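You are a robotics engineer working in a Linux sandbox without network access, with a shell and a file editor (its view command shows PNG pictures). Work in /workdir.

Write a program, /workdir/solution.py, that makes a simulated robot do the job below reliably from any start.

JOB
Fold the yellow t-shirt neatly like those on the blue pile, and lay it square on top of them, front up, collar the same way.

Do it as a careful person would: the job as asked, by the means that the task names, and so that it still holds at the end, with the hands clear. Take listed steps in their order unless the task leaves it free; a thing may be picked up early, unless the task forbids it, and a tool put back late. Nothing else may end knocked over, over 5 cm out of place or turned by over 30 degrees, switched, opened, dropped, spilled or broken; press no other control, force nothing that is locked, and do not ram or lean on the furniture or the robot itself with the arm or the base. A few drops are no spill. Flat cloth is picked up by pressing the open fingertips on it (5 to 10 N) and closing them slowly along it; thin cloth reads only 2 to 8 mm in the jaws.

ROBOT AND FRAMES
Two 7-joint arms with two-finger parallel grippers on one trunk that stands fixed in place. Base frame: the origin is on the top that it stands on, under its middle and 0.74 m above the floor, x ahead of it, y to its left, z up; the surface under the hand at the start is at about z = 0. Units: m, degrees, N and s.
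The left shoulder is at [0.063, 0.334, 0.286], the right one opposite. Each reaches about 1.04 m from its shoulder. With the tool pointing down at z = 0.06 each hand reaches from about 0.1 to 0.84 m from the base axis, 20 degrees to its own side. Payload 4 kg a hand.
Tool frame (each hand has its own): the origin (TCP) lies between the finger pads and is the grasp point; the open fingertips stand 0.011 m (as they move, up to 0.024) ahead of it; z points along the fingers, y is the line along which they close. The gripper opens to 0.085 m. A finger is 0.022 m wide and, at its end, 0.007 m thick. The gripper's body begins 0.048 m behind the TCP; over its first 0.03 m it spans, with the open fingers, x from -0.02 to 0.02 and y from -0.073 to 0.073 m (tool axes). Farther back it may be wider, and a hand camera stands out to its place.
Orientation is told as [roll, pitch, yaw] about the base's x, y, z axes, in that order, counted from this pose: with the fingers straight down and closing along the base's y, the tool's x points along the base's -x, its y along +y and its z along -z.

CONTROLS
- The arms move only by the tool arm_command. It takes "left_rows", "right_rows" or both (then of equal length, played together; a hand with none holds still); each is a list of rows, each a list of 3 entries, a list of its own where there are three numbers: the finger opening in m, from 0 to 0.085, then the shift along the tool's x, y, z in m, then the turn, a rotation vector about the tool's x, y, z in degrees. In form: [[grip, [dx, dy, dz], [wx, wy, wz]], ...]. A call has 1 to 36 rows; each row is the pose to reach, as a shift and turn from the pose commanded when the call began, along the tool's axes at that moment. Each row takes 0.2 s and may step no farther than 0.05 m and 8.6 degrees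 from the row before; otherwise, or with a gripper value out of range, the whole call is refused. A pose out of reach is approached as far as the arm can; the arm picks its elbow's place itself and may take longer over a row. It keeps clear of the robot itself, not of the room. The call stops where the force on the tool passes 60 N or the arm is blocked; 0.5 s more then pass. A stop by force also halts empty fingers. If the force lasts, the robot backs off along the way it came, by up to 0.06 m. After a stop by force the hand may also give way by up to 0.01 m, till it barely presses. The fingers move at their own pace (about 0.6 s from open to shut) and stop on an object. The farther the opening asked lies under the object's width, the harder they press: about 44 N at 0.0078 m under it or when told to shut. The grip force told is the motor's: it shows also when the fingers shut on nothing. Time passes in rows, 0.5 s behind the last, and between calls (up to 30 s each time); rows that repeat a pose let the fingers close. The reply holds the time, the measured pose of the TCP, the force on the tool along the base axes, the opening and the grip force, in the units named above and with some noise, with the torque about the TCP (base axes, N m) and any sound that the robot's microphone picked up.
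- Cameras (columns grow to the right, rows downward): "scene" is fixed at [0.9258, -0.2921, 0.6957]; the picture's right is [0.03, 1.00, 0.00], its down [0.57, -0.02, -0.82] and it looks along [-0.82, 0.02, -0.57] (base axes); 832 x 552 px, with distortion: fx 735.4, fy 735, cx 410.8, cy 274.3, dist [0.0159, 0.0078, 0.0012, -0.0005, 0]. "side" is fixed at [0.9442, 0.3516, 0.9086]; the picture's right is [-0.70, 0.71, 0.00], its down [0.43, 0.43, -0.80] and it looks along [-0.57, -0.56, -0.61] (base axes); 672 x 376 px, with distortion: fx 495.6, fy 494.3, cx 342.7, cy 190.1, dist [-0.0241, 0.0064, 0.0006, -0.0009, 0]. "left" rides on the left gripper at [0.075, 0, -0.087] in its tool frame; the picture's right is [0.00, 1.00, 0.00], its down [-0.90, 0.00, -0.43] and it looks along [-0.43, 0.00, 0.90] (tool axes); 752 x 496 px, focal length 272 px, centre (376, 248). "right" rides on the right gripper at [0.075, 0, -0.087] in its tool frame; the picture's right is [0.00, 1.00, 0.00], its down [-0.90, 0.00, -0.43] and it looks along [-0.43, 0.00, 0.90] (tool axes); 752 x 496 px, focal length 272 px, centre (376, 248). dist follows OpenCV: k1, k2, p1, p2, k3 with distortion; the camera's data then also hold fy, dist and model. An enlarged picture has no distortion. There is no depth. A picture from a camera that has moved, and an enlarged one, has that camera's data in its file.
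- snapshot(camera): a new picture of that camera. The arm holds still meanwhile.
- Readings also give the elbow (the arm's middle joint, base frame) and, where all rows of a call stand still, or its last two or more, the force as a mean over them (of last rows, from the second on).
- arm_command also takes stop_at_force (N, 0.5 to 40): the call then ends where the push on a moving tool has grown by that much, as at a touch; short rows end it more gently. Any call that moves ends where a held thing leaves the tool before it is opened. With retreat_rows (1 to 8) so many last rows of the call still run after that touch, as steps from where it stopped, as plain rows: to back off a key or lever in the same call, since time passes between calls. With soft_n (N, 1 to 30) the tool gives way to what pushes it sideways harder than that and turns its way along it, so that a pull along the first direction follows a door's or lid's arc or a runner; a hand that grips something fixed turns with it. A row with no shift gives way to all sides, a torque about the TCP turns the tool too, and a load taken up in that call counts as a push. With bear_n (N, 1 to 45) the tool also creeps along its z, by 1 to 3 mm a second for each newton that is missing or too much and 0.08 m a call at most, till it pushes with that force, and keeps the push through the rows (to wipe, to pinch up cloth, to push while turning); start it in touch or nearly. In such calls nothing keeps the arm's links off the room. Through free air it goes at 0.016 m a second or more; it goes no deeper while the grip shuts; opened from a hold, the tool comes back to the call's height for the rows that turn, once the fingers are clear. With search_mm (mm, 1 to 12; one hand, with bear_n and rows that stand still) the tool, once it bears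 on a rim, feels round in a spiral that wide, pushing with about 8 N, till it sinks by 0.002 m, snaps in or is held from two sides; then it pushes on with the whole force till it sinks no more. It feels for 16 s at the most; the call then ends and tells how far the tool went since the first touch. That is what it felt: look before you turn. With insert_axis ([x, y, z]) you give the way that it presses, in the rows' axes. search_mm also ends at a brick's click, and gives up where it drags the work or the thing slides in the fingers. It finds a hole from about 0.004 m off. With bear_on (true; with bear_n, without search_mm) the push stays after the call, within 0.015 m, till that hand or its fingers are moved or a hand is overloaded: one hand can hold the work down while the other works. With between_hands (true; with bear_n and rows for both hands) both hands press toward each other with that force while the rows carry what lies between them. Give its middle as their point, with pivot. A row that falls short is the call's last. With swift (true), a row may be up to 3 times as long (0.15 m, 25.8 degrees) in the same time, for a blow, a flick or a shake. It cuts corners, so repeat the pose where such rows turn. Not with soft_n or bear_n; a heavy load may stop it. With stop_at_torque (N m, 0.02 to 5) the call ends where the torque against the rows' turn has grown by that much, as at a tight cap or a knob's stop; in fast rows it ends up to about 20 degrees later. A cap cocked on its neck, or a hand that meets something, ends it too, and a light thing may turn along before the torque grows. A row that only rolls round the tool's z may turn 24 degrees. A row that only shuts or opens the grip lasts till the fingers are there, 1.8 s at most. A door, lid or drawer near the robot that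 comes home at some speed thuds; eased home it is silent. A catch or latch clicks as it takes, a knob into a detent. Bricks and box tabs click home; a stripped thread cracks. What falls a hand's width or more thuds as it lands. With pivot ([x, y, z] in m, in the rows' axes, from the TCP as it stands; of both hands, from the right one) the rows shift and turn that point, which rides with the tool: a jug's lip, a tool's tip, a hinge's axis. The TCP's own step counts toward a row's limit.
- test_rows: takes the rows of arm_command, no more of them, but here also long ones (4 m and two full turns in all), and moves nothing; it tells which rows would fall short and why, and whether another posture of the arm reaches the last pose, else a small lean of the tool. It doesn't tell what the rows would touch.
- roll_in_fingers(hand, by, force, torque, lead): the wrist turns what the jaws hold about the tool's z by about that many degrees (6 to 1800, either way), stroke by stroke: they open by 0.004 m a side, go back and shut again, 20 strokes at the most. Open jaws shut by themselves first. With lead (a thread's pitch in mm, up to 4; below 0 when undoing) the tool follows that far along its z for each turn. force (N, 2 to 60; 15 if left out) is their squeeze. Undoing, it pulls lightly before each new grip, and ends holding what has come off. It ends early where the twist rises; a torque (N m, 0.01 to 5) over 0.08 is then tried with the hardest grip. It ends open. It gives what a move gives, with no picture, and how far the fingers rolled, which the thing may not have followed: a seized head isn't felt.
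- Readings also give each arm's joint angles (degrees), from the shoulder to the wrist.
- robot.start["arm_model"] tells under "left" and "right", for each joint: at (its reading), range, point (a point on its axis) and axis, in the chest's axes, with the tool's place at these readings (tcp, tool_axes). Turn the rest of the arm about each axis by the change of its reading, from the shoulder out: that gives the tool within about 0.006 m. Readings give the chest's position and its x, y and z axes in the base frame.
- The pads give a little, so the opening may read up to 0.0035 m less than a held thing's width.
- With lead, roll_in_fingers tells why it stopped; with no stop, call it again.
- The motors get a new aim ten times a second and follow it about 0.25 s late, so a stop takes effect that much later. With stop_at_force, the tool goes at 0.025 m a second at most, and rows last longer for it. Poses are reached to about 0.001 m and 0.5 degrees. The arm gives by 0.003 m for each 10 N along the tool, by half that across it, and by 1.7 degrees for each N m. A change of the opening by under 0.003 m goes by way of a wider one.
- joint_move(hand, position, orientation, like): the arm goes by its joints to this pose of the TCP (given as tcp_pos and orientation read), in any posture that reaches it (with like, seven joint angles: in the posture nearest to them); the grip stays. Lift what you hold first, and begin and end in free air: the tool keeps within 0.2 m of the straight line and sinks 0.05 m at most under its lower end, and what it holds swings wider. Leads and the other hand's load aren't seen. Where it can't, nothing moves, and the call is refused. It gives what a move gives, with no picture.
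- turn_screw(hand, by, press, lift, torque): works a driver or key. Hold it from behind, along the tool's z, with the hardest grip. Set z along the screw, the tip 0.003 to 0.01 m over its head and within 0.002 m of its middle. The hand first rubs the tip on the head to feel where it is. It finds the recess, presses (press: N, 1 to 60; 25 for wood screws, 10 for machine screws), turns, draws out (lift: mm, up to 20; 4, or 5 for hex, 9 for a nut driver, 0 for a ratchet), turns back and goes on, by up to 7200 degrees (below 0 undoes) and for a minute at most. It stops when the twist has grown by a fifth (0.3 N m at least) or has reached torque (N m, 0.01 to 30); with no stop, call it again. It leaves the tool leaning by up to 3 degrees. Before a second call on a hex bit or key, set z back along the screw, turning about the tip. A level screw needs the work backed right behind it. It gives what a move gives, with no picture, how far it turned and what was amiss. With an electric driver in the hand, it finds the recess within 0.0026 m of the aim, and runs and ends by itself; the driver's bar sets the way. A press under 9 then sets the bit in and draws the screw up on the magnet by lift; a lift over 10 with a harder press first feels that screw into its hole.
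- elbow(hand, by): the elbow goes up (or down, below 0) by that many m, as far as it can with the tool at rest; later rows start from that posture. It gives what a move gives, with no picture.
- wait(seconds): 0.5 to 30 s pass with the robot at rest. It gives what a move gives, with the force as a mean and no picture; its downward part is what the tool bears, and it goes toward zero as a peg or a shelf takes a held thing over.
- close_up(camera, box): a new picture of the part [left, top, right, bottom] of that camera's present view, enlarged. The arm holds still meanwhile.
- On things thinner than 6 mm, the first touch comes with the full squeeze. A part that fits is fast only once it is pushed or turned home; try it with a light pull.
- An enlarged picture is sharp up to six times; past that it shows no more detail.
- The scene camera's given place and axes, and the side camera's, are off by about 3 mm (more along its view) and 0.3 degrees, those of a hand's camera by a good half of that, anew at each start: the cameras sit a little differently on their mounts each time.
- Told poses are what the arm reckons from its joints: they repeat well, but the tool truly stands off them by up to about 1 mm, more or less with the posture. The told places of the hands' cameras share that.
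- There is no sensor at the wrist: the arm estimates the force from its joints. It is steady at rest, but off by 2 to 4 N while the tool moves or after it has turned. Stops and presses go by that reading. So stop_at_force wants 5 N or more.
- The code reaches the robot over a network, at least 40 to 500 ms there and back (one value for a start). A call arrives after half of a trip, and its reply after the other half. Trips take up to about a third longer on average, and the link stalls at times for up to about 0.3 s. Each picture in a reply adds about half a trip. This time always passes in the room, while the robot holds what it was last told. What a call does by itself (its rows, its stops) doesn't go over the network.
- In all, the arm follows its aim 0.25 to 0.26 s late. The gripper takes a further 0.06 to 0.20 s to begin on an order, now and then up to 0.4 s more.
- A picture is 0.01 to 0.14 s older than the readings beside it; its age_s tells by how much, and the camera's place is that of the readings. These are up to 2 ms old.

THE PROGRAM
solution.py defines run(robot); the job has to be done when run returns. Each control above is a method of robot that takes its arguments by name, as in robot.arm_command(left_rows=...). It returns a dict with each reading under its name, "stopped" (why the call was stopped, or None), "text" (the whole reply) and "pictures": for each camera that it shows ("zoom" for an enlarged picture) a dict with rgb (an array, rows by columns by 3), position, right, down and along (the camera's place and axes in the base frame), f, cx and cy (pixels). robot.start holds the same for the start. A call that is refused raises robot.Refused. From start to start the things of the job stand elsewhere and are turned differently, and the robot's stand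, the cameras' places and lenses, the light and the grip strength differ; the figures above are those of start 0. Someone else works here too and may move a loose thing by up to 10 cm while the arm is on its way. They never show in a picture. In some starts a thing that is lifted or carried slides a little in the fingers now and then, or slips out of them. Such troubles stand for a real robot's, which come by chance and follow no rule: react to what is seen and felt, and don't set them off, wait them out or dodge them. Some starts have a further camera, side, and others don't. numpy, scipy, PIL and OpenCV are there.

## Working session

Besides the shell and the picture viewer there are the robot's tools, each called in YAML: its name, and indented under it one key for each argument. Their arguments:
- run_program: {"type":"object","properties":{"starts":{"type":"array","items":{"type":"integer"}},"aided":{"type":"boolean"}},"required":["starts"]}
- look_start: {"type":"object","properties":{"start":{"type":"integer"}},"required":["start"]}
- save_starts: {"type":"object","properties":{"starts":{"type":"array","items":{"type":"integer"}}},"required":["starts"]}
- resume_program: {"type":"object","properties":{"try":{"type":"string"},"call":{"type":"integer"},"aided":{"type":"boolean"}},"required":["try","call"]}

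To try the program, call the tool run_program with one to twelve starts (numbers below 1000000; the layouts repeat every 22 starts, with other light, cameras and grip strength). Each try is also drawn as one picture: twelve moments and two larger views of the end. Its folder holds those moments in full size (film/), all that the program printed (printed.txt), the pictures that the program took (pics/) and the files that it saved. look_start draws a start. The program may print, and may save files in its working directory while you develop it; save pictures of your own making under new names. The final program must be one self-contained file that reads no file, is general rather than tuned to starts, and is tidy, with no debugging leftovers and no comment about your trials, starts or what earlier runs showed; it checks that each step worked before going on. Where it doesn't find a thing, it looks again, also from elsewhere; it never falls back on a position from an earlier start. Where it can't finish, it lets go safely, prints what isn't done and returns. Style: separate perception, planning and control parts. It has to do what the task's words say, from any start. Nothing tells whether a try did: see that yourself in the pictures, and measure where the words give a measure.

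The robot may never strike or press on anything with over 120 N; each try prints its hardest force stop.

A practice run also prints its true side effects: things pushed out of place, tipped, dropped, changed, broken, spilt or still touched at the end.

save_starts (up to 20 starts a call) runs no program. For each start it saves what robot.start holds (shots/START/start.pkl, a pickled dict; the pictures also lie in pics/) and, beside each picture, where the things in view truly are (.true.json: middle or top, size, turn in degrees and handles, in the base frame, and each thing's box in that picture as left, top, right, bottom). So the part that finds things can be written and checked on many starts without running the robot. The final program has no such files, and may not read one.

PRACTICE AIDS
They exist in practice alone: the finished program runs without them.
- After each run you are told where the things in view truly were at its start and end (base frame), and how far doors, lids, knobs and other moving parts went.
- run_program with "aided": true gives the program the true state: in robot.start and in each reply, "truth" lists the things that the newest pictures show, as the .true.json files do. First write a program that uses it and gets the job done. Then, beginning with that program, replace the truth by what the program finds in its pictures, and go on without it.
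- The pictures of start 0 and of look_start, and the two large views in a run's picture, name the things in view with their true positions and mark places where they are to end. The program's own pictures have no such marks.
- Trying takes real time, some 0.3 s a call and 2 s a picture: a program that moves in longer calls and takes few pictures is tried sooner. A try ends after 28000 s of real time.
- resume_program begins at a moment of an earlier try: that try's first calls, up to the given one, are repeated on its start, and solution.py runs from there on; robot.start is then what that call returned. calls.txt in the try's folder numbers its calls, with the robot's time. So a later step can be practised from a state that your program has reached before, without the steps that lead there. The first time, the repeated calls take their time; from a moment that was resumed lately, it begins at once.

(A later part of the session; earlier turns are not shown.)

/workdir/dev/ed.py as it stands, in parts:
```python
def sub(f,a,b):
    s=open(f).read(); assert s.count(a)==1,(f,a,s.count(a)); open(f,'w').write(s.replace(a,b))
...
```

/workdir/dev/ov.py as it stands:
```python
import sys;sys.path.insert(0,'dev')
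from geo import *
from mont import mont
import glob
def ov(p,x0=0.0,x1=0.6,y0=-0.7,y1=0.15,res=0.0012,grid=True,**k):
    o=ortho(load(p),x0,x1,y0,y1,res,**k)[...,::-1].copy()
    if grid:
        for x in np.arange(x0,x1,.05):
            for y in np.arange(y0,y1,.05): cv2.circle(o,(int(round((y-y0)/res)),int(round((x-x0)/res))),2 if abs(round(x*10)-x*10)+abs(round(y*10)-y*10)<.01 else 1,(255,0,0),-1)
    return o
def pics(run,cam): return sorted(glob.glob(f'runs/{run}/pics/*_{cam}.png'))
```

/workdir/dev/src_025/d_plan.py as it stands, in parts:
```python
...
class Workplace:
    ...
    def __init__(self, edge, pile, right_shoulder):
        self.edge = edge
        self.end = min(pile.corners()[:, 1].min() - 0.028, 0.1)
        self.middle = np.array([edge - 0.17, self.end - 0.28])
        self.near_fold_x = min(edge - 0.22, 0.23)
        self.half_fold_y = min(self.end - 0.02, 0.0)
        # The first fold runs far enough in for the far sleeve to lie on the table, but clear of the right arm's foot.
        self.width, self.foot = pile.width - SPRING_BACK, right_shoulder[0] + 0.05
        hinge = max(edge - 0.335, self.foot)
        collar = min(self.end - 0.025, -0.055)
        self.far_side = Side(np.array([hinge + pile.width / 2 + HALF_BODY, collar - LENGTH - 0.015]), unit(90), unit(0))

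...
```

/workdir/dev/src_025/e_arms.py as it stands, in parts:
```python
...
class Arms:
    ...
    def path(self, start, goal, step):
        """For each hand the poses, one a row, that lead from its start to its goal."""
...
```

```bash
cd /workdir && cat src/b_see.py
```

```text
# ---------------------------------------------------------------------------
# Perception: pictures and the map of the table
# ---------------------------------------------------------------------------

CELL = 0.002
MAP_ORIGIN = np.array([-0.06, -1.0])
MAP_SHAPE = (440, 850)
CLOTH_LEVEL = 0.004
OPEN_FINGERS = np.array([[0, 496], [0, 440], [90, 365], [165, 355], [245, 274], [507, 274], [587, 355],
                         [662, 365], [752, 440], [752, 496]])
SHUT_FINGERS = np.array([[60, 496], [290, 345], [333, 335], [345, 262], [407, 262], [419, 335], [462, 345], [692, 496]])


def project(picture, points):
    """Pixels of base-frame points in a hand camera's picture."""
    offset = points - picture["position"]
    depth = np.maximum(offset @ picture["along"], 1e-3)
    return np.stack([picture["f"] * (offset @ picture["right"]) / depth + picture["cx"] - 0.5,
                     picture["f"] * (offset @ picture["down"]) / depth + picture["cy"] - 0.5], -1)


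def unproject(picture, pixels, z):
    """Where the rays of these pixels meet the level z."""
    slopes = (pixels + 0.5 - [picture["cx"], picture["cy"]]) / picture["f"]
    rays = slopes @ np.array([picture["right"], picture["down"]]) + picture["along"]
    eye = np.asarray(picture["position"])
    return eye[:2] + rays[:, :2] * ((z - eye[2]) / np.minimum(rays[:, 2:], -1e-3))


def map_points(z):
    rows, columns = np.indices(MAP_SHAPE, np.float32)
    return np.dstack([MAP_ORIGIN[0] + CELL * rows, MAP_ORIGIN[1] + CELL * columns, np.full(MAP_SHAPE, z)])


def clear_of_fingers(picture):
    fingers = SHUT_FINGERS if picture.get("shut") else OPEN_FINGERS
    return cv2.fillPoly(np.ones(picture["rgb"].shape[:2], np.uint8), [fingers], 0)


def balanced(picture):
    """The picture's colours relative to the pale table and floor."""
    rgb = cv2.GaussianBlur(np.float32(picture["rgb"]), (0, 0), 0.7) + 4
    sample = rgb[::4, ::4].reshape(-1, 3)
    pale = sample[(sample.min(1) > 0.62 * sample.max(1)) & (sample.min(1) > 70)]
    return rgb / (np.median(pale, axis=0) if len(pale) > 100 else 180)


def yellowness(rgb):
    return (rgb[..., 0] - rgb[..., 2]) / (rgb[..., 0] + 0.1)


def blueness(rgb):
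    return (rgb[..., 2] - np.maximum(rgb[..., 0], rgb[..., 1])) / (rgb[..., 2] + 0.03)


def largest_patch(mask):
    """The largest connected part of a mask with its holes filled, and that part's border."""
    mask = cv2.morphologyEx(np.uint8(mask), cv2.MORPH_OPEN, np.ones((3, 3), np.uint8))
    borders = cv2.findContours(mask, cv2.RETR_EXTERNAL, cv2.CHAIN_APPROX_NONE)[0]
    if not borders:
        return mask > 0, np.zeros((0, 2), int)
    border = max(borders, key=cv2.contourArea)
    return cv2.drawContours(np.zeros_like(mask), [border], 0, 1, -1) > 0, border[:, 0]


class TopView:
    """A hand camera's picture redrawn as a map of one level: rows run along x, columns along y."""

    def __init__(self, picture, level=CLOTH_LEVEL):
        self.level = level
        pixels = np.float32(project(picture, map_points(level)))
        self.seen = cv2.remap(clear_of_fingers(picture), pixels, None, cv2.INTER_NEAREST) > 0
        self.rgb = cv2.remap(np.float32(balanced(picture)), pixels, None, cv2.INTER_LINEAR,
                             borderMode=cv2.BORDER_REPLICATE)
        self.yellow = self.seen & (yellowness(self.rgb) > 0.33)
        self.red = self.yellow & (self.rgb[..., 1] < 0.5 * self.rgb[..., 0])


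def sample(image, points):
    """Values of a map at base-frame points."""
    cells = (np.asarray(points) - MAP_ORIGIN) / CELL
    return ndimage.map_coordinates(image, np.moveaxis(cells, -1, 0), output=np.float32, order=1)


def patch_points(origin, way_a, span_a, way_b, span_b, pitch=0.004):
    a, b = np.meshgrid(np.arange(*span_a, pitch), np.arange(*span_b, pitch), indexing="ij")
    return origin + a[..., None] * way_a + b[..., None] * way_b


def find_table_edge(picture):
    """The x of the table's front edge: the nearest long break in its plain top. None if there is none."""
    view = TopView(picture, 0.0)
    plain = view.seen & (view.rgb.min(2) > 0.45) & (np.abs(yellowness(view.rgb)) < 0.2)
    plain = ndimage.binary_erosion(ndimage.binary_closing(plain, iterations=3), iterations=6)
    smooth = cv2.blur(np.log(view.rgb), (25, 2))
    change = np.abs(np.roll(smooth, -2, 0) - np.roll(smooth, 1, 0)).max(2)
    width = plain.sum(1)
    share = ((change > 0.022) & plain).sum(1) / np.maximum(width, 120)
    strength = (np.minimum(change, 0.2) * plain).sum(1) / np.maximum(width, 120)
    x = MAP_ORIGIN[0] + CELL * np.arange(MAP_SHAPE[0])
    rows = np.flatnonzero((share > 0.35) & (x > 0.3))
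    if not len(rows):
        return None
    return x[rows[0] + np.argmax(strength[rows[0]:rows[0] + 4])]


# ---------------------------------------------------------------------------
# Perception: the shirt
# ---------------------------------------------------------------------------

@dataclass
class Side:
    """One side of the shirt lying flat: its hem corner and the ways to the collar and off the cloth."""
    corner: np.ndarray
    up: np.ndarray
    out: np.ndarray

    def point(self, across, up):
        return self.corner + (across - HALF_BODY) * self.out + up * self.up

    def coordinates(self, points):
        return (points - self.corner) @ self.out + HALF_BODY, (points - self.corner) @ self.up


@dataclass
class Cuff:
    """The end of a sleeve: its outer corner, the way along it from there, and the way off the cloth."""
    tip: np.ndarray
    along: np.ndarray
    out: np.ndarray
    score: float


class Cloth:
    """The shirt's silhouette in a top view. Its outline runs anticlockwise, a point for each cell."""

    def __init__(self, view, table_edge):
        self.view = view
        on_table = MAP_ORIGIN[0] + CELL * np.arange(MAP_SHAPE[0]) < table_edge + 0.06
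        self.mask, border = largest_patch(view.yellow & on_table[:, None])
        self.area = self.mask.sum() * CELL ** 2
        self.found = self.area > 0.004
        if not self.found:
            return
        self.centre = MAP_ORIGIN + CELL * np.argwhere(self.mask).mean(0)
        self.whole = (ndimage.binary_dilation(self.mask, iterations=2) & ~view.seen).sum() < 15
        self.motif = MAP_ORIGIN + CELL * np.argwhere(view.red & self.mask)
        self.front_shows = len(self.motif) * CELL ** 2 > 3e-4
        points = MAP_ORIGIN + CELL * ndimage.gaussian_filter1d(border[:, ::-1] * 1.0, 1.0, axis=0, mode="wrap")
        if cv2.contourArea(np.float32(points), True) < 0:
            points = points[::-1]
        run = np.r_[0, np.cumsum(norm(np.diff(points, axis=0), axis=1))]
        self.outline = np.column_stack([np.interp(np.arange(0, run[-1], CELL), run, part) for part in points.T])

    def stretch(self, index, start, end):
        """The outline from start to end, both counted in m from the point with this index."""
        steps = np.arange(round(start / CELL), round(end / CELL), 1 if end > start else -1)
        return self.outline[(index + steps) % len(self.outline)]

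    def bends(self, leg):
        """How sharply the outline turns at each point, in degrees; corners count up, notches down."""
        count = round(leg / CELL)
        before = self.outline - np.roll(self.outline, count, 0)
        after = np.roll(self.outline, -count, 0) - self.outline
        return nearest_turn(heading(after.T) - heading(before.T), 0)

    def corners(self, leg, least):
        bends = self.bends(leg)
        peaks = bends == ndimage.maximum_filter1d(bends, 2 * round(leg / CELL) + 1, mode="wrap")
        in_view = sample(ndimage.minimum_filter(self.view.seen, 9), self.outline) > 0.5
        return np.flatnonzero(peaks & (bends > least) & in_view)

    def cover(self, origin, way_a, span_a, way_b, span_b):
        """The share of a rectangle that the cloth covers."""
        return sample(self.mask, patch_points(origin, way_a, span_a, way_b, span_b)).mean()

    def rim(self, start, way):
        """Where the cloth ends on the way from a point inside it."""
        points = start + np.arange(0, 0.5, 0.001)[:, None] * way
        return points[np.argmax(sample(self.mask, points) < 0.5)]

    def unmoved_at(self, point, view):
        """Whether a newer view shows the cloth round this point where it was."""
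        points = patch_points(point, unit(0), (-0.05, 0.05), unit(90), (-0.05, 0.05))
        both = np.minimum(sample(self.view.seen, points), sample(view.seen, points)) > 0.5
        changed = np.abs(sample(self.view.yellow, points) - sample(view.yellow, points)) > 0.5
        log("    changed", float((changed & both).sum() / max(both.sum(), 1)), "seen", float(both.mean()))  # dev
        return (changed & both).sum() <= 0.2 * both.sum()


def stitch_contrast(cloth, start, end, out):
    """How clearly a dark line of stitches runs just inside this edge of the cloth."""
    points = patch_points(start, -out, (0.002, 0.028), direction(end - start), (0.012, norm(end - start) - 0.012), 0.001)
    shade = np.log(sample(cloth.view.rgb[..., 0], points))
    dips = np.minimum(shade[:-8], shade[8:]) - shade[4:-4]
    return np.median(ndimage.maximum_filter1d(ndimage.uniform_filter1d(dips, 12, axis=1), 3, axis=0), axis=1).max()


def find_cuffs(cloth):
    """Sleeve ends on the outline, the clearest first: short hemmed edges between two corners."""
    corners, bends = cloth.corners(0.016, 45), cloth.bends(0.016)
    cuffs = []
    for first, second in zip(corners, np.roll(corners, -1)):
        a, b = cloth.outline[first], cloth.outline[second]
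        run = (second - first) % len(cloth.outline) * CELL
        if not 0.7 * CUFF < norm(b - a) < 1.25 * CUFF or run > 1.2 * norm(b - a):
            continue
        _, way, scatter = fit_line(cloth.stretch(first, 0.008, run - 0.008))
        out = -normal(way)
        score = (min(stitch_contrast(cloth, a, b, out), 0.1) / 0.1 - scatter / 0.005
                 - abs(norm(b - a) - CUFF) / 0.05 - max(0, 75 - min(bends[first], bends[second])) / 40)
        # A sleeve's upper edge is longer than its lower one, so the tip is the corner farther from a notch.
        notches = np.flatnonzero(bends < -30)
        before = ((first - notches) % len(bends)).min(initial=len(bends))
        after = ((notches - second) % len(bends)).min(initial=len(bends))
        cuffs.append(Cuff(a, way, out, score) if before + 0.02 / CELL > after else Cuff(b, -way, out, score))
    return sorted(cuffs, key=lambda cuff: -cuff.score)


def find_far_cuff(cloth, held):
    """The far sleeve's end of a shirt that has been drawn out by its other sleeve, with its collar to the left.

    A sleeve that has rolled up shows no cuff; it is then taken for the far end's corner on the collar's side.
    """
    pull = direction(cloth.centre - held)
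    far = (cloth.outline @ pull).max() - 0.07
    end = cloth.outline[cloth.outline @ pull > far]
    corner = end[np.argmax(end @ (pull + 0.8 * normal(pull)))]
    for cuff in find_cuffs(cloth):
        likely = norm(cuff.tip - corner) < 0.03 and cuff.out @ pull > 0.4
        if cuff.tip @ pull > far - 0.03 and cuff.score > (-0.7 if likely else 0.1):
            return cuff
    return Cuff(corner + 0.006 * normal(pull), -normal(pull), pull, -np.inf)


def find_hem(cloth, out):
    """The two corners of a hem that lies straight and faces about this way, anticlockwise, or None."""
    corners = cloth.corners(0.04, 55)
    for first, second in zip(corners, np.roll(corners, -1)):
        run = (second - first) % len(cloth.outline) * CELL
        if abs(run - 2 * HALF_BODY) > 0.07:
            continue
        _, way, scatter = fit_line(cloth.stretch(first, 0.015, run - 0.015))
        if scatter < 0.012 and -normal(way) @ out > 0.6:
            return [Side(sharp_corner(cloth, first), normal(way), -way), Side(sharp_corner(cloth, second), normal(way), way)]
    return None


def sharp_corner(cloth, index):
    """Where the two edges that meet near this point of the outline would cross."""
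    before, after = fit_line(cloth.stretch(index, -0.012, -0.06)), fit_line(cloth.stretch(index, 0.012, 0.06))
    return crossing(*before[:2], *after[:2]) if abs(before[1] @ after[1]) < 0.7 else cloth.outline[index]


def find_side(cloth, up):
    """The side that runs from a hem corner about this way with the cloth to its left, or None."""
    sides = []
    for index in cloth.corners(0.03, 55):
        hem_point, hem_way, _ = fit_line(cloth.stretch(index, -0.012, -0.045))
        point, way, scatter = fit_line(cloth.stretch(index, 0.02, 0.13))
        if scatter < 0.004 and way @ up > 0.85 and abs(way @ hem_way) < 0.5:
            sides.append(Side(crossing(point, way, hem_point, hem_way), way, -normal(way)))
    return min(sides, key=lambda side: side.corner @ up, default=None)


def true_to_collar(cloth, side):
    """The side turned so that it fits the collar's point, and how much of its length is lost in creases."""
    across, up = side.coordinates(cloth.outline)
    point = cloth.outline[np.argmax(np.where(np.abs(across - COLLAR_POINT[0] - 0.02) < 0.065, up, -np.inf))]
    seen, flat = point - side.corner, side.point(*COLLAR_POINT) - side.corner
    way = unit(heading(side.up) + heading(seen) - heading(flat))
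    return Side(side.corner, way, -normal(way)), norm(flat) - norm(seen)


def find_sleeve(cloth, side):
    """The end of the sleeve on this side, or None if the sleeve does not lie spread out."""
    across, up = side.coordinates(cloth.outline)
    tip = cloth.outline[np.argmax(np.where((up > 0.2) & (up < 0.42), across + 0.2 * up, -np.inf))]
    if side.coordinates(tip)[0] < HALF_BODY + 0.04:
        return None
    for cuff in find_cuffs(cloth):
        if norm(cuff.tip - tip) < 0.03:
            return cuff
    return Cuff(tip, direction(-side.out - 1.7 * side.up), direction(1.7 * side.out - side.up), -np.inf)


# ---------------------------------------------------------------------------
# Perception: folded shirts
# ---------------------------------------------------------------------------

FACE_DROP, RIM_DROP = 0.007, 0.014  # How far a folded shirt's chest and its rounded rim lie under its top.
COLLAR_RISE = 0.012
SIZE_TOLERANCE, STICK_OUT = 0.025, 0.015


@dataclass
class Box:
    """A folded shirt or a pile of them; up points to the collar."""
    centre: np.ndarray
    up: np.ndarray
    length: float
    width: float
    height: float = 0.0

    def point(self, up, left):
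        return self.centre + up * self.up + left * normal(self.up)

    def corners(self):
        return np.array([self.point(a * self.length / 2, b * self.width / 2)
                         for a, b in ((1, 1), (1, -1), (-1, -1), (-1, 1))])

    def beyond(self, points):
        """How far the points reach past the upper, lower, left and right edge."""
        ways = np.array([self.up, -self.up, normal(self.up), -normal(self.up)])
        return ((points - self.centre) @ ways.T).max(0) - np.repeat([self.length, self.width], 2) / 2


def pile_border(picture):
    """The pixels round the blue pile, or None unless all of it shows."""
    inner = ndimage.binary_erosion(clear_of_fingers(picture), iterations=2)
    blue = ndimage.binary_erosion(blueness(balanced(picture)) > 0.17)
    best, best_area = None, 0.02
    for border in cv2.findContours(np.uint8(ndimage.binary_dilation(blue, iterations=3)),
                                   cv2.RETR_EXTERNAL, cv2.CHAIN_APPROX_NONE)[0]:
        pixels = border[:, 0]
        ground = np.float32(unproject(picture, pixels, 0.0))
        area = cv2.contourArea(ground)
        if (best_area < area < 0.15 and area > 0.75 * np.prod(cv2.minAreaRect(ground)[1])
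                and inner[pixels[:, 1], pixels[:, 0]].all()):
            best, best_area = pixels, area
    return best


def bounding_box(points, up):
    """The rectangle round the points whose up is nearest to the given way."""
    angle = cv2.minAreaRect(np.float32(points * 1000))[2]
    up = unit(nearest_turn(angle, heading(up), 90))
    axes = np.array([up, normal(up)])
    low, high = (points @ axes.T).min(0), (points @ axes.T).max(0)
    return Box((low + high) / 2 @ axes, up, *(high - low))


def fitted_box(cloth, up):
    """The rectangle that the cloth's edges follow, leaving out what sticks out."""
    box = bounding_box(cloth.outline, up)
    shares = np.linspace(-0.4, 0.4, 17)
    for _ in range(2):
        left = normal(box.up)
        sides = [np.array([cloth.rim(box.point(share * box.length, 0), way) for share in shares]) for way in (left, -left)]
        ends = [np.array([cloth.rim(box.point(0, share * box.width), way) for share in shares]) for way in (box.up, -box.up)]
        up = direction(fit_line(sides[0])[1] + fit_line(sides[1])[1])
        top, bottom = np.median(ends @ up, axis=1)
        high, low = np.median(sides @ normal(up), axis=1)
        box = Box((top + bottom) / 2 * up + (high + low) / 2 * normal(up), up, top - bottom, high - low)
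    return box


def collar_notch(points, box):
    """How far the outline falls back between the collar's two points at the box's upper end."""
    up, left = (points - box.centre) @ box.up, (points - box.centre) @ normal(box.up)

    def reach(low, high):
        return up[(left > low) & (left < high)].max(initial=0.0)

    return (reach(0.03, 0.075) + reach(-0.075, -0.03)) / 2 - reach(-0.012, 0.012)


def find_pile(picture, height):
    """The top of the pile in a picture taken from about above it, or None."""
    border = pile_border(picture)
    if border is None:
        return None
    points = unproject(picture, border, height - RIM_DROP)
    box = max((bounding_box(points, unit(angle)) for angle in (0, 90, 180, 270)),
              key=lambda option: (option.length > option.width, collar_notch(points, option)))
    return replace(box, height=height)


def surface_level(pictures, centre):
    """The level at which the weave round this point looks alike in two pictures from different places."""
    patch = patch_points(centre, unit(0), (-0.07, 0.07), unit(90), (-0.06, 0.06), 0.001)
    shades = [np.log(np.float32(picture["rgb"]).sum(2) + 10) for picture in pictures]

    def likeness(level):
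        points = np.dstack([patch, np.full(patch.shape[:2], level)])
        views = [cv2.remap(shade, np.float32(project(picture, points)), None, cv2.INTER_LINEAR)
                 for shade, picture in zip(shades, pictures)]
        weaves = [(cv2.GaussianBlur(view, (0, 0), 1.2) - cv2.GaussianBlur(view, (0, 0), 4)).ravel() for view in views]
        return np.corrcoef(*weaves)[0, 1]

    return max(np.arange(0.01, 0.12, 0.001), key=likeness)


def track_pile(picture, pile):
    """Where a mostly hidden pile is now: it has gone as far as its blue shows outside its former place."""
    view = TopView(picture, pile.height - RIM_DROP)
    blue = ndimage.binary_opening(view.seen & (blueness(view.rgb) > 0.17), iterations=3)
    points = MAP_ORIGIN + CELL * np.argwhere(blue)
    points = points[norm(points - pile.centre, axis=1) < 0.26]
    if not len(points):
        return pile
    beyond = pile.beyond(points)
    log("track", beyond)  # dev
    up, down, left, right = beyond * (beyond > 0.022)
    return replace(pile, centre=pile.point(up - down, left - right))


def folding_fault(cloth, box, pile, slack=0.0):
    """What keeps the shirt with this box, collar up, from being folded like those on the pile, or None."""
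    beyond = box.beyond(cloth.outline)
    if not cloth.front_shows or abs((cloth.motif.mean(0) - box.centre) @ normal(box.up)) > SIZE_TOLERANCE + slack:
        return "its front does not show in the middle"
    if max(abs(box.length + beyond[0] - pile.length), abs(box.width - pile.width)) > SIZE_TOLERANCE + slack:
        return "it is not the size of the others"
    if (beyond - [COLLAR_RISE, 0, 0, 0]).max() > STICK_OUT + slack:
        return "a part of it sticks out"
    return None
```

```bash
cd /workdir && cat dev/mock.py dev/ed.py dev/sum.py dev/fin.py dev/flare.py build.py; ls runs | tail -20
```

```text
"""Kinematic stand-in for the robot with scripted cloth pictures, to catch coding errors offline."""
import pickle, json, sys, traceback, os, cv2
import numpy as np
from scipy.spatial.transform import Rotation
sys.path.insert(0,'/workdir'); sys.path.insert(0,'/workdir/dev')
import solution as S
from ov import pics, load
DOWN=np.diag([-1.,1,-1])
class Refused(Exception): pass
HALF=[(.16,0),(.16,.27),(.197,.252),(.245,.335),(.15,.39),(.055,.425),(.03,.412)]
SHIRT=np.array(HALF+[(-a,b) for a,b in HALF[::-1]])
LAY={0:(.52,.125),1:(.47,.125),3:(.47,.275),4:(.42,.075),6:(.52,.025),7:(.52,.325),9:(.47,.275),16:(.42,.125),17:(.42,.175),18:(.47,.275),20:(.47,.025),21:(.47,.225)}
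def place(poly,o,ang):
    u=S.unit(ang); return np.array(o)+np.outer(np.array(poly)[:,1],u)-np.outer(np.array(poly)[:,0],S.normal(u))
def rect(w,a,b): return [(-w,a),(w,a),(w,b-.012),(.055,b),(.03,b-.012),(-.03,b-.012),(-.055,b),(-w,b-.012)]
class Mock:
    Refused=Refused
    def __init__(s,n):
        s.n=n; s.E,s.Yp=LAY[n]; s.start=pickle.load(open(f'shots/{n}/start.pkl','rb'))
        s.real={h:[load(p) for p in pics(f'006_start{n}',h)] for h in S.HANDS}
        s.st=dict(s.start); s.t=0; s.count={}; s.worst={}
        s.p={h:np.array(s.start[h+'_tcp_pos']) for h in S.HANDS}
        s.R={h:Rotation.from_euler('xyz',s.start[h+'_orientation'],degrees=True).as_matrix()@DOWN for h in S.HANDS}
        s.g={h:.085 for h in S.HANDS}
        s.C={h:S.Chain(s.start['arm_model'][h],np.array(s.start['chest position'])) for h in S.HANDS}
        s.q={h:s.ik(h)[0] for h in S.HANDS}
    def reply(s,note=''):
        r=dict(s.st); r['clock']=s.t; r['text']=note
        for h in s.p:
            r[h+'_tcp_pos']=s.p[h].tolist(); r[h+'_orientation']=Rotation.from_matrix(s.R[h]@DOWN).as_euler('xyz',degrees=True).tolist(); r[h+'_finger_gap']=max(s.g[h],.008)
            r[h+'_joint angles']=s.q[h].tolist()
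        return r
    def ik(s,h):
        class P: position=s.p[h]; axes=s.R[h]
        return s.C[h].posture(P), s.C[h].residual
    def spheres(s,h):
        p,R,pts,_=s.C[h].forward(s.q[h]); sh=s.C[h].shoulder
        seg=[(sh*[1,1,0],sh,.046),(sh,pts[3],.045),(pts[3],pts[5],.042),(pts[5],p-.1*R[:,2],.042),(p-.07*R[:,2]+.045*R[:,1],p-.07*R[:,2]-.045*R[:,1],.022),(p+R@[.075,-.012,-.095],p+R@[.075,.012,-.095],.02),(p+R@[.055,-.025,-.2],p+R@[.055,.025,-.2],.022)]
        return np.array([[*(a+t*(b-a)),r] for a,b,r in seg for t in np.linspace(0,1,12)])
    def stage(s):
        f=sys._getframe(); out=None
        while f:
            if f.f_code.co_name in STAGES: out=f.f_code.co_name; s.job=f.f_locals['self']
            f=f.f_back
        return out
    def note(s,k,v):
        k=(s.stage(),k); s.worst[k]=min(s.worst.get(k,9),v)
    def arm_command(s,left_rows=None,right_rows=None,swift=False,**k):
        note=''; rows={h:r for h,r in (('left',left_rows),('right',right_rows)) if r}
        p0,R0=dict(s.p),dict(s.R); n=len(left_rows or right_rows); assert n<=36 and all(len(r)==n for r in rows.values())
        for i in range(n):
            for h in rows:
                g,d,w=rows[h][i]; assert 0<=g<=.085
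                p=p0[h]+R0[h]@d; R=R0[h]@Rotation.from_rotvec(w,degrees=True).as_matrix()
                m=3 if swift else 1
                if np.linalg.norm(p-s.p[h])>.05*m or S.angle_between(R,s.R[h])>8.6*m: raise Refused(f'{h} row {i} {np.linalg.norm(p-s.p[h])} {S.angle_between(R,s.R[h])}')
                s.p[h],s.R[h],s.g[h]=p,R,g
                q,e=s.ik(h)
                if e>.002 or abs(q[6]-s.q[h][6])>90: print(f'  {s.n} {s.stage()} IK {h} row {i} {np.round(p,2)} {np.round(q)} {e:.3f}')
                s.q[h]=q
            A,B=s.spheres('left'),s.spheres('right'); AB=np.r_[A[12:],B[12:]]
            s.note('arms',(np.linalg.norm(A[:,None,:3]-B[None,:,:3],axis=2)-A[:,None,3]-B[None,:,3]).min())
            s.note('pole',(np.linalg.norm(AB[:,:2],axis=1)-AB[:,3]).min()-.015)
            s.note('bracket',(np.linalg.norm(AB[:,:3]-np.clip(AB[:,:3],[-.05,-.03,0],[.075,.03,.09]),axis=1)-AB[:,3]).min())
            s.note('self',min((np.linalg.norm(X[42:,None,:3]-X[None,:16,:3],axis=2)-X[42:,None,3]-X[None,:16,3]).min() for X in(A,B)))
            s.note('table',(AB[:,2]-AB[:,3]).min())
        s.t+=.2*n+.7
        return s.reply(note)
    def joint_move(s,hand,position,orientation,like=None):
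        s.p[hand]=np.array(position); s.R[hand]=Rotation.from_euler('xyz',orientation,degrees=True).as_matrix()@DOWN; s.t+=8; s.q[hand]=s.ik(hand)[0]
        return s.reply()
    def elbow(s,hand,by): return s.reply()
    def snapshot(s,camera):
        s.t+=.3; r={'pictures':{camera:{}}}; st=s.stage()
        if camera not in S.HANDS: return r
        s.count[st]=c=s.count.get(st,0)+1
        if st=='take_sleeve' and camera=='right': r['pictures']={camera:s.real['right'][-1]}; return r
        p,R=s.p[camera],s.R[camera]
        pic=dict(position=p+R@[.075,0,-.087],right=R@[0,1,0],down=R@[-.902,0,-.431],along=R@[-.431,0,.902],f=272,cx=376,cy=248)
        im=np.full((496,752,3),150,np.uint8)
        v,u=np.indices((496,752)); g=S.unproject(pic,np.c_[u.ravel(),v.ravel()],0).reshape(496,752,2); im[g[...,0]<s.E]=205
        def draw(P,z,col):
            P=np.concatenate([np.linspace(a,b,8) for a,b in zip(P,np.roll(P,-1,0))])
            cv2.fillPoly(im,[np.int32(np.clip(S.project(pic,np.c_[P,np.full(len(P),z)]),-2e4,2e4)*16)],col,shift=4)
        draw(place(rect(.0925,-.1145,.1145),(s.E-.18,s.Yp),181),.032,(55,70,120))
        Y=(205,160,55); w=s.job.place; kite=[(0,.22),(.03,.29),(0,.32),(-.03,.29)]
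        if st=='spread' and c<3 or st=='take_sleeve': P=SHIRT.copy(); P[:,1]=np.clip(P[:,1],.17,.37); o=(w.middle[0]+.28,w.end-.31); draw(place(P,o,180),.004,Y); draw(place(kite,o,180),.004,(200,60,50))
        elif st in('spread','take_hem'): o=(s.E-.05,w.middle[1]); draw(place(SHIRT,o,175),.004,Y); draw(place(kite,o,175),.004,(200,60,50))
        elif st in('turn_over','take_far_side'):
            P=SHIRT.copy(); P[:,0]=np.maximum(P[:,0],-.09)
            draw(place(P,w.far_side.point(.03 if (c,st)==(1,'turn_over') else 0,0),S.heading(w.far_side.up)),.004,Y)
        elif st=='fold_in_half':
            if c==1: s.o=s.job.expected-(0,.205)
            draw(place(rect(.087,0,.422),s.o,90),.008,Y)
        elif st=='pick_up':
            if c==1: s.o=s.job.expected+(0,.305)
            draw(place(rect(.095,.195,.422),s.o,-90),.012,Y); draw(place(kite,s.o,-90),.012,(200,60,50))
        elif st=='check': o=(s.E-.18+.308,s.Yp); draw(place(rect(.095,.195,.422),o,180),.052,Y); draw(place(kite,o,180),.052,(200,60,50))
        pic['rgb']=im; r['pictures']={camera:pic}
        if s.save: cv2.imwrite(f'/tmp/mk/{s.t:06.1f}_{st}.png',im[...,::-1])
        return r
S.surface_level=lambda *a:0.035
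S.stitch_contrast=lambda *a:0.08
STAGES='survey take_sleeve spread take_hem turn_over take_far_side fold_in_half pick_up check let_go'.split()
if __name__=='__main__':
    os.system('rm -rf /tmp/mk log.txt; mkdir -p /tmp/mk')
    for n in [int(a) for a in sys.argv[1:]] or LAY:
        m=Mock(n); m.save=len(sys.argv)==2; S.run(m)
        print(n,'t=%.0f'%m.t,{k:round(v,3) for k,v in m.worst.items() if v<.03})
def sub(f,a,b):
    s=open(f).read(); assert s.count(a)==1,(f,a,s.count(a)); open(f,'w').write(s.replace(a,b))
def cut(f,a,b,new):
    s=open(f).read(); i=s.index(a); j=s.index(b,i) if b else len(s); open(f,'w').write(s[:i]+new+s[j:])
A,B,C,D,E,F=['/workdir/src/'+n for n in 'a_head.py b_see.py c_kin.py d_plan.py e_arms.py f_job.py'.split()]
import sys; sys.path.insert(0,'dev')
from st import *
num=lambda s:np.array([float(x) for x in re.findall(r'-?\d+\.\d*(?:e-?\d+)?',s)])
mm=lambda v:' '.join('%d'%round(x*1000) for x in np.atleast_1d(v))
for r in runs(int(sys.argv[1])):
    out=[r[9:]]; t=None
    for l in open(f'runs/{r}/log.txt'):
        v=num(l) if not l.startswith('STATE') else 0
        if l.startswith('    truth'): t=eval(l[10:])
        if l.startswith('variant'): out.append(l.split()[-1])
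        if l.startswith('Setback') or 'NOTE' in l or 'STOP' in l: out.append('!'+l.strip()[:90])
        if 'half widths' in l: w=num(l.split('half')[1]); out.append('half %s'%mm([w.min(),w.max()]))
        if l.startswith('strip'): out.append('strip '+mm(v[4:6]))
        if l.startswith('bundle'): out.append('bun %s (%s) %.0f°'%(mm(v[4:6]),mm(v[7:]),v[2]*57)+(' z'+mm(t['top_z']) if t else ''))
        if l.startswith('track'): out.append('tr '+mm(v.max()))
        if l.startswith('result'): out.append('RES edges %s; %s (%s) %.0f°'%(mm(v[:4]),mm(v[8:10]),mm(v[11:]),-v[7]*57)+(' z'+mm(t['top_z']-.042) if t else ''))
    print(' | '.join(out))
import sys; sys.path.insert(0,'dev')
from st import *
ims=[];lab=[]
for r in runs(int(sys.argv[1])):
    fs=[f for s,c,f in st(r) if s=='check' and c=='left']
    L=open(f'runs/{r}/log.txt').read()
    for f in fs:
        pile=eval(re.findall(r'STATE (.*)',L)[-1])['pile'][0]
        ims.append(ov(f,pile[0]-0.16,pile[0]+0.16,pile[1]-0.16,pile[1]+0.16,res=0.32/380,z=0.055,grid=False)); lab.append(r[9:]+' '+f.split('/')[-1][:5])
mont(ims,5 if len(ims)>12 else 4,380,'dev/m.png',lab)
import sys; sys.path.insert(0,'dev')
from st import *
import solution as S
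S.log=lambda *a: None
def prof(f,level,up,near):
    c=S.Cloth(S.TopView(load(f),level),.52); b=S.fitted_box(c,S.unit(up)); l=S.normal(b.up)*near
    u,left=(c.outline-b.centre)@b.up,(c.outline-b.centre)@l
    # collar points: sharpest high points
    bends=c.bends(0.008)
    cp=[np.argmax(np.where((s*left>0.015)&(s*left<0.078),u+bends*0.00008,-1)) for s in(1,-1)]
    mid=left[cp].mean(); top=u[cp].mean()
    W=[[np.linalg.norm(c.rim(b.point(top-d,0),s*l)-b.point(top-d,0))-s*mid for s in(1,-1)] for d in (.04,.11,.19)]
    return np.r_[np.ravel(W),left[cp[0]]-left[cp[1]]]*1000
if __name__=='__main__':
  A=[]
  for n in sys.argv[1:]:
    for r in runs(int(n)):
        fs=[get(r,'fold_in_half','right',0),get(r,'pick_up','right',0),get(r,'check','left',0)]
        if not fs[0] and fs[1]: fs[0]=get('014_start95','fold_in_half','right',0)
        if not all(fs): continue
        try: v=[prof(fs[0],.008,90,1),prof(fs[1],.016,-90,-1),prof(fs[2],.056,180,-1)]
        except Exception as e: print(r,e); continue
        A.append(np.concatenate(v)); print(r.ljust(13),' | '.join(' '.join('%3d'%x for x in p) for p in v))
  A=np.array(A)
  for name,v in (('median',np.median(A,0)),('std',A.std(0))): print(name.ljust(13),' | '.join(' '.join('%3d'%x for x in p) for p in v.reshape(3,-1)))
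import sys,glob,re,pickle
s=''.join(open(f).read() for f in sorted(glob.glob('/workdir/src/*.py')))
if 'final' in sys.argv: s=''.join(l for l in s.splitlines(True) if not l.rstrip().endswith('# dev'))
if 'resume' in sys.argv:
    run,step=sys.argv[2:4]; step,_,k=step.partition(':')
    L=open(f'/workdir/runs/{run}/log.txt').read()
    st=eval(re.findall(rf'===== {step}\nSTATE (.*)',L)[int(k or -1)])
    n=int(re.findall(r'start(\d+)',run)[0])
    p=pickle.load(open(f'/workdir/shots/{n if n<40 else n%22}/start.pkl','rb'))
    st['start']={k:p[k] for k in('arm_model','chest position')}
    if len(sys.argv)>4: st['variant']=eval(sys.argv[4])
    s=s.replace('RESUME = None',f'RESUME = {st!r}')
    print([l.strip()[:50] for l in open(f'/workdir/runs/{run}/calls.txt') if abs(float(l.split()[1])-st['clock'])<3.5],st['clock'])
import os
if os.environ.get('EXP'): s+=open('/workdir/dev/'+os.environ['EXP']+'.py').read()
open('/workdir/solution.py','w').write(s); compile(s,'s','exec'); print(len(s.splitlines()),'lines')
019_start126
019_start127
019_start130
019_start131
020_start95
021_start95
022_start95
023_start124
024_start132
024_start133
024_start135
024_start136
024_start137
024_start138
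024_start139
024_start144
024_start148
024_start149
024_start150
024_start152
```

```bash
cd /workdir && python3 - <<'E'
import sys; sys.path.insert(0,'dev')
from ed import *
sub(D,"self.half_fold_y = min(self.end - 0.02, 0.0)","self.half_fold_y = min(self.end - 0.02, -0.06)")
E
python3 build.py && python3 dev/mock.py 2>&1 | tail -40
```

```text
1320 lines
Done: the shirt lies folded on the pile.
0 t=133 {('pick_up', 'arms'): 0.018}
Done: the shirt lies folded on the pile.
1 t=132 {('pick_up', 'arms'): 0.017}
Done: the shirt lies folded on the pile.
3 t=135 {('pick_up', 'arms'): 0.017, ('pick_up', 'self'): 0.024}
Done: the shirt lies folded on the pile.
4 t=133 {('pick_up', 'arms'): 0.017}
Done: the shirt lies folded on the pile.
6 t=133 {('pick_up', 'arms'): 0.021}
Done: the shirt lies folded on the pile.
7 t=135 {('pick_up', 'arms'): 0.018}
Done: the shirt lies folded on the pile.
9 t=135 {('pick_up', 'arms'): 0.017, ('pick_up', 'self'): 0.023}
Done: the shirt lies folded on the pile.
16 t=133 {('pick_up', 'arms'): 0.016}
Done: the shirt lies folded on the pile.
17 t=134 {('pick_up', 'arms'): 0.016}
Done: the shirt lies folded on the pile.
18 t=134 {('pick_up', 'arms'): 0.017, ('pick_up', 'self'): 0.023}
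Done: the shirt lies folded on the pile.
20 t=133 {('turn_over', 'arms'): 0.019, ('pick_up', 'arms'): 0.021}
Done: the shirt lies folded on the pile.
21 t=134 {('pick_up', 'arms'): 0.017, ('pick_up', 'self'): 0.029}
```

run_program:
  starts: [154,155,156,157,158,160,161,170,171,172,174,175]
  aided: true

```text
start 154: the program ran to its end; ended at 161 s after 69 calls; force stops 0; side effects: none; picture: runs/025_start154/film.png
truly, at the start (base frame, m): yellow t-shirt middle [0.286, -0.251, 0.035], its own corners (two of the hem, then the upper outer ends) [[0.33, -0.236, 0.003], [0.288, -0.239, 0.001], [0.225, -0.191, 0.001], [0.328, -0.347, 0.001]], the middle of its top edge [0.237, -0.277, 0.007], 21% lying open; folded blue t-shirt middle [0.339, 0.125, 0.031], turned 91.0 degrees; folded blue t-shirt middle [0.34, 0.134, 0.01], turned 89.0 degrees
truly, at the end (base frame, m): yellow t-shirt middle [0.348, 0.119, 0.055], its own corners (two of the hem, then the upper outer ends) [[0.27, 0.09, 0.046], [0.26, 0.146, 0.055], [0.278, 0.103, 0.063], [0.305, 0.115, 0.048]], the middle of its top edge [0.243, 0.138, 0.043], 28% lying open; folded blue t-shirt middle [0.344, 0.124, 0.031], turned 93.0 degrees; folded blue t-shirt middle [0.344, 0.131, 0.01], turned 90.0 degrees
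Done: the shirt lies folded on the pile.

start 155: the program ran to its end; ended at 139 s after 69 calls; force stops 0; side effects: none; picture: runs/025_start155/film.png
truly, at the start (base frame, m): yellow t-shirt middle [0.3, -0.295, 0.035], its own corners (two of the hem, then the upper outer ends) [[0.346, -0.298, 0.003], [0.307, -0.284, 0.001], [0.269, -0.215, 0.001], [0.3, -0.4, 0.001]], the middle of its top edge [0.245, -0.299, 0.007], 21% lying open; folded blue t-shirt middle [0.289, 0.125, 0.031], turned 91.0 degrees; folded blue t-shirt middle [0.29, 0.133, 0.01], turned 89.0 degrees
truly, at the end (base frame, m): yellow t-shirt middle [0.3, 0.13, 0.055], its own corners (two of the hem, then the upper outer ends) [[0.21, 0.108, 0.054], [0.2, 0.157, 0.054], [0.239, 0.119, 0.069], [0.264, 0.105, 0.051]], the middle of its top edge [0.199, 0.135, 0.054], 27% lying open; folded blue t-shirt middle [0.296, 0.126, 0.031], turned 91.0 degrees; folded blue t-shirt middle [0.296, 0.134, 0.01], turned 88.0 degrees
Done: the shirt lies folded on the pile.

start 156: the program ran to its end; ended at 165 s after 69 calls; force stops 0; side effects: none; picture: runs/025_start156/film.png
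truly, at the start (base frame, m): yellow t-shirt middle [0.388, -0.288, 0.035], its own corners (two of the hem, then the upper outer ends) [[0.435, -0.287, 0.003], [0.394, -0.277, 0.001], [0.349, -0.212, 0.001], [0.398, -0.393, 0.001]], the middle of its top edge [0.334, -0.298, 0.007], 20% lying open; folded blue t-shirt middle [0.339, 0.125, 0.031], turned 91.0 degrees; folded blue t-shirt middle [0.34, 0.134, 0.01], turned 89.0 degrees
truly, at the end (base frame, m): yellow t-shirt middle [0.34, 0.123, 0.055], its own corners (two of the hem, then the upper outer ends) [[0.256, 0.099, 0.052], [0.251, 0.149, 0.054], [0.277, 0.103, 0.057], [0.291, 0.027, 0.044]], the middle of its top edge [0.235, 0.12, 0.044], 28% lying open; folded blue t-shirt middle [0.342, 0.125, 0.031], turned 91.0 degrees; folded blue t-shirt middle [0.342, 0.134, 0.01], turned 88.0 degrees
Done: the shirt lies folded on the pile.

start 157: the program ran to its end; ended at 146 s after 69 calls; force stops 0; side effects: none; picture: runs/025_start157/film.png
truly, at the start (base frame, m): yellow t-shirt middle [0.292, -0.099, 0.035], its own corners (two of the hem, then the upper outer ends) [[0.334, -0.079, 0.003], [0.293, -0.086, 0.001], [0.225, -0.046, 0.001], [0.344, -0.19, 0.001]], the middle of its top edge [0.246, -0.13, 0.007], 21% lying open
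truly, at the end (base frame, m): yellow t-shirt middle [0.293, 0.272, 0.055], its own corners (two of the hem, then the upper outer ends) [[0.219, 0.246, 0.05], [0.206, 0.299, 0.05], [0.226, 0.248, 0.062], [0.246, 0.259, 0.049]], the middle of its top edge [0.182, 0.277, 0.043], 28% lying open; folded blue t-shirt middle [0.294, 0.276, 0.031], turned 91.0 degrees; folded blue t-shirt middle [0.295, 0.284, 0.01], turned 88.0 degrees
Done: the shirt lies folded on the pile.

start 158: the program ran to its end; ended at 148 s after 76 calls; force stops 0; side effects: none; picture: runs/025_start158/film.png
truly, at the start (base frame, m): yellow t-shirt middle [0.26, -0.254, 0.035], its own corners (two of the hem, then the upper outer ends) [[0.305, -0.242, 0.003], [0.263, -0.241, 0.001], [0.205, -0.188, 0.001], [0.293, -0.353, 0.001]], the middle of its top edge [0.209, -0.275, 0.007], 21% lying open; folded blue t-shirt middle [0.239, 0.075, 0.031], turned 91.0 degrees; folded blue t-shirt middle [0.24, 0.083, 0.01], turned 89.0 degrees
truly, at the end (base frame, m): yellow t-shirt middle [0.24, 0.076, 0.054], its own corners (two of the hem, then the upper outer ends) [[0.173, 0.052, 0.051], [0.174, 0.099, 0.049], [0.148, 0.072, 0.047], [0.204, 0.011, 0.051]], the middle of its top edge [0.126, 0.074, 0.037], 29% lying open; folded blue t-shirt middle [0.244, 0.075, 0.031], turned 91.0 degrees; folded blue t-shirt middle [0.245, 0.083, 0.01], turned 89.0 degrees
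Done: the shirt lies folded on the pile.

start 160: the program ran to its end; ended at 150 s after 69 calls; force stops 0; side effects: none; picture: runs/025_start160/film.png
truly, at the start (base frame, m): yellow t-shirt middle [0.261, -0.32, 0.035], its own corners (two of the hem, then the upper outer ends) [[0.305, -0.334, 0.003], [0.27, -0.311, 0.001], [0.248, -0.236, 0.001], [0.238, -0.422, 0.001]], the middle of its top edge [0.206, -0.312, 0.007], 21% lying open; folded blue t-shirt middle [0.339, 0.025, 0.031], turned 91.0 degrees; folded blue t-shirt middle [0.34, 0.033, 0.01], turned 89.0 degrees
truly, at the end (base frame, m): yellow t-shirt middle [0.348, 0.025, 0.056], its own corners (two of the hem, then the upper outer ends) [[0.268, 0.004, 0.045], [0.26, 0.041, 0.043], [0.31, -0.023, 0.079], [0.332, -0.049, 0.05]], the middle of its top edge [0.24, 0.019, 0.043], 26% lying open; folded blue t-shirt middle [0.342, 0.025, 0.031], turned 92.0 degrees; folded blue t-shirt middle [0.343, 0.033, 0.01], turned 89.0 degrees
Done: the shirt lies folded on the pile.

start 161: the program ran to its end; ended at 145 s after 69 calls; force stops 0; side effects: none; picture: runs/025_start161/film.png
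truly, at the start (base frame, m): yellow t-shirt middle [0.324, -0.065, 0.035], its own corners (two of the hem, then the upper outer ends) [[0.368, -0.052, 0.003], [0.327, -0.052, 0.001], [0.267, 0.0, 0.001], [0.358, -0.163, 0.001]], the middle of its top edge [0.273, -0.087, 0.007], 21% lying open; folded blue t-shirt middle [0.339, 0.325, 0.031], turned 91.0 degrees; folded blue t-shirt middle [0.34, 0.334, 0.01], turned 89.0 degrees
truly, at the end (base frame, m): yellow t-shirt middle [0.347, 0.331, 0.054], its own corners (two of the hem, then the upper outer ends) [[0.276, 0.302, 0.051], [0.267, 0.362, 0.043], [0.264, 0.324, 0.046], [0.307, 0.29, 0.05]], the middle of its top edge [0.233, 0.339, 0.043], 29% lying open; folded blue t-shirt middle [0.343, 0.325, 0.031], turned 91.0 degrees; folded blue t-shirt middle [0.344, 0.334, 0.01], turned 88.0 degrees
Done: the shirt lies folded on the pile.

start 170: the program ran to its end; ended at 165 s after 76 calls; force stops 0; side effects: none; picture: runs/025_start170/film.png
truly, at the start (base frame, m): yellow t-shirt middle [0.286, -0.278, 0.035], its own corners (two of the hem, then the upper outer ends) [[0.331, -0.268, 0.003], [0.29, -0.265, 0.001], [0.233, -0.211, 0.001], [0.316, -0.378, 0.001]], the middle of its top edge [0.234, -0.298, 0.007], 21% lying open; folded blue t-shirt middle [0.239, 0.125, 0.031], turned 91.0 degrees
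truly, at the end (base frame, m): yellow t-shirt middle [0.242, 0.123, 0.053], its own corners (two of the hem, then the upper outer ends) [[0.171, 0.101, 0.05], [0.152, 0.149, 0.048], [0.162, 0.118, 0.056], [0.188, 0.071, 0.051]], the middle of its top edge [0.13, 0.128, 0.043], 28% lying open; folded blue t-shirt middle [0.244, 0.125, 0.031], turned 91.0 degrees; folded blue t-shirt middle [0.245, 0.134, 0.01], turned 89.0 degrees
Done: the shirt lies folded on the pile.

start 171: the program ran to its end; ended at 143 s after 76 calls; force stops 0; side effects: none; picture: runs/025_start171/film.png
truly, at the start (base frame, m): yellow t-shirt middle [0.248, -0.251, 0.035], its own corners (two of the hem, then the upper outer ends) [[0.293, -0.239, 0.003], [0.251, -0.238, 0.001], [0.192, -0.186, 0.001], [0.281, -0.35, 0.001]], the middle of its top edge [0.197, -0.272, 0.007], 21% lying open; folded blue t-shirt middle [0.239, 0.175, 0.031], turned 91.0 degrees
truly, at the end (base frame, m): yellow t-shirt middle [0.244, 0.169, 0.054], its own corners (two of the hem, then the upper outer ends) [[0.175, 0.142, 0.05], [0.171, 0.195, 0.049], [0.169, 0.14, 0.064], [0.202, 0.098, 0.05]], the middle of its top edge [0.127, 0.159, 0.039], 28% lying open; folded blue t-shirt middle [0.242, 0.174, 0.031], turned 92.0 degrees; folded blue t-shirt middle [0.242, 0.182, 0.01], turned 90.0 degrees
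Done: the shirt lies folded on the pile.

start 172: the program ran to its end; ended at 159 s after 69 calls; force stops 0; side effects: none; picture: runs/025_start172/film.png
truly, at the start (base frame, m): yellow t-shirt middle [0.31, -0.055, 0.035], its own corners (two of the hem, then the upper outer ends) [[0.354, -0.041, 0.003], [0.313, -0.043, 0.001], [0.25, 0.006, 0.001], [0.351, -0.152, 0.001]], the middle of its top edge [0.261, -0.081, 0.007], 21% lying open; folded blue t-shirt middle [0.289, 0.275, 0.031], turned 91.0 degrees
truly, at the end (base frame, m): yellow t-shirt middle [0.303, 0.269, 0.056], its own corners (two of the hem, then the upper outer ends) [[0.218, 0.245, 0.051], [0.217, 0.283, 0.048], [0.246, 0.246, 0.067], [0.295, 0.188, 0.056]], the middle of its top edge [0.198, 0.256, 0.043], 26% lying open; folded blue t-shirt middle [0.293, 0.275, 0.031], turned 91.0 degrees; folded blue t-shirt middle [0.294, 0.283, 0.01], turned 89.0 degrees
Done: the shirt lies folded on the pile.

start 174: the program ran to its end; ended at 145 s after 69 calls; force stops 0; side effects: none; picture: runs/025_start174/film.png
truly, at the start (base frame, m): yellow t-shirt middle [0.308, -0.371, 0.035], its own corners (two of the hem, then the upper outer ends) [[0.354, -0.374, 0.003], [0.315, -0.36, 0.001], [0.275, -0.292, 0.001], [0.31, -0.476, 0.001]], the middle of its top edge [0.253, -0.376, 0.007], 21% lying open; folded blue t-shirt middle [0.289, 0.025, 0.031], turned 91.0 degrees; folded blue t-shirt middle [0.29, 0.033, 0.01], turned 89.0 degrees
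truly, at the end (base frame, m): yellow t-shirt middle [0.298, 0.02, 0.054], its own corners (two of the hem, then the upper outer ends) [[0.232, -0.009, 0.049], [0.237, 0.047, 0.051], [0.21, 0.011, 0.047], [0.266, -0.052, 0.053]], the middle of its top edge [0.176, 0.007, 0.042], 30% lying open; folded blue t-shirt middle [0.291, 0.025, 0.031], turned 92.0 degrees; folded blue t-shirt middle [0.292, 0.033, 0.01], turned 89.0 degrees
Done: the shirt lies folded on the pile.

start 175: the program ran to its end; ended at 144 s after 69 calls; force stops 0; side effects: none; picture: runs/025_start175/film.png
truly, at the start (base frame, m): yellow t-shirt middle [0.312, -0.197, 0.035], its own corners (two of the hem, then the upper outer ends) [[0.358, -0.194, 0.003], [0.317, -0.186, 0.001], [0.269, -0.124, 0.001], [0.327, -0.301, 0.001]], the middle of its top edge [0.258, -0.21, 0.007], 21% lying open
truly, at the end (base frame, m): yellow t-shirt middle [0.297, 0.224, 0.055], its own corners (two of the hem, then the upper outer ends) [[0.239, 0.199, 0.054], [0.228, 0.236, 0.053], [0.225, 0.21, 0.057], [0.271, 0.154, 0.053]], the middle of its top edge [0.182, 0.22, 0.043], 29% lying open; folded blue t-shirt middle [0.291, 0.225, 0.031], turned 91.0 degrees; folded blue t-shirt middle [0.292, 0.234, 0.01], turned 88.0 degrees
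Done: the shirt lies folded on the pile.
```

```bash
cd /workdir && python3 dev/sum.py 25 && python3 dev/fin.py 25
```

```text
154 | ((0.07,),None) | half 86 93 | strip 426 174 | bun 221 185 (11 -1 1 -1) -1° z40 | tr 6 | RES edges -7 -5 7 10; 209 194 (15 5 6 5) -4° z34
155 | ((0.07,),None) | half 74 92 | strip 407 169 | bun 211 188 (7 1 1 2) -4° z51 | tr 2 | RES edges -10 -4 -4 16; 208 192 (13 4 6 4) -4° z38
156 | ((0.07,),None) | half 85 89 | strip 425 176 | bun 221 181 (6 0 26 2) 2° z40 | tr 1 | RES edges 6 -12 6 10; 206 190 (12 5 6 8) -1° z41
157 | ((0.08,),None) | half 79 88 | strip 419 169 | bun 224 175 (14 0 1 3) -2° z41 | tr 4 | tr 3 | RES edges 1 -13 6 6; 210 195 (11 -1 4 3) -1° z35
158 | ((0.07,),None) | half 83 97 | strip 422 173 | bun 230 177 (11 1 1 0) 1° z40 | tr -4 | RES edges 5 -9 -4 14; 218 187 (10 6 5 6) -4° z34
160 | ((0.07,),None) | half 89 93 | strip 431 174 | bun 226 180 (12 0 5 5) 1° z41 | tr 1 | RES edges 5 -6 -5 -8; 213 174 (11 1 2 0) 4° z42
161 | ((0.08,),None) | half 80 89 | strip 419 172 | bun 221 180 (10 0 3 1) 2° z44 | tr -3 | RES edges 2 -4 -1 18; 222 195 (8 0 5 4) -3° z38
170 | ((0.07,),None) | half 90 98 | strip 420 174 | bun 227 181 (10 0 0 1) 0° z41 | tr 4 | tr 3 | RES edges 5 -9 -1 9; 219 194 (11 3 3 1) -4° z34
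171 | ((0.07,),None) | half 97 102 | strip 427 174 | bun 234 178 (8 0 23 0) 2° z40 | tr 4 | tr 0 | RES edges 9 -8 0 -6; 221 179 (10 2 3 1) 1° z36
172 | ((0.08,),None) | half 84 91 | strip 422 170 | bun 219 169 (10 1 4 4) 5° z45 | tr -2 | RES edges -8 -1 6 -10; 209 181 (8 0 1 4) 4° z40
174 | ((0.07,),None) | half 91 95 | strip 416 179 | bun 225 182 (10 1 7 1) -0° z41 | tr -3 | RES edges 11 0 4 5; 227 189 (11 2 3 9) 0° z35
175 | ((0.08,),None) | half 78 85 | strip 418 175 | bun 227 177 (11 0 4 3) -1° z41 | tr 4 | RES edges 4 -1 1 11; 220 194 (12 4 2 4) -3° z34
```

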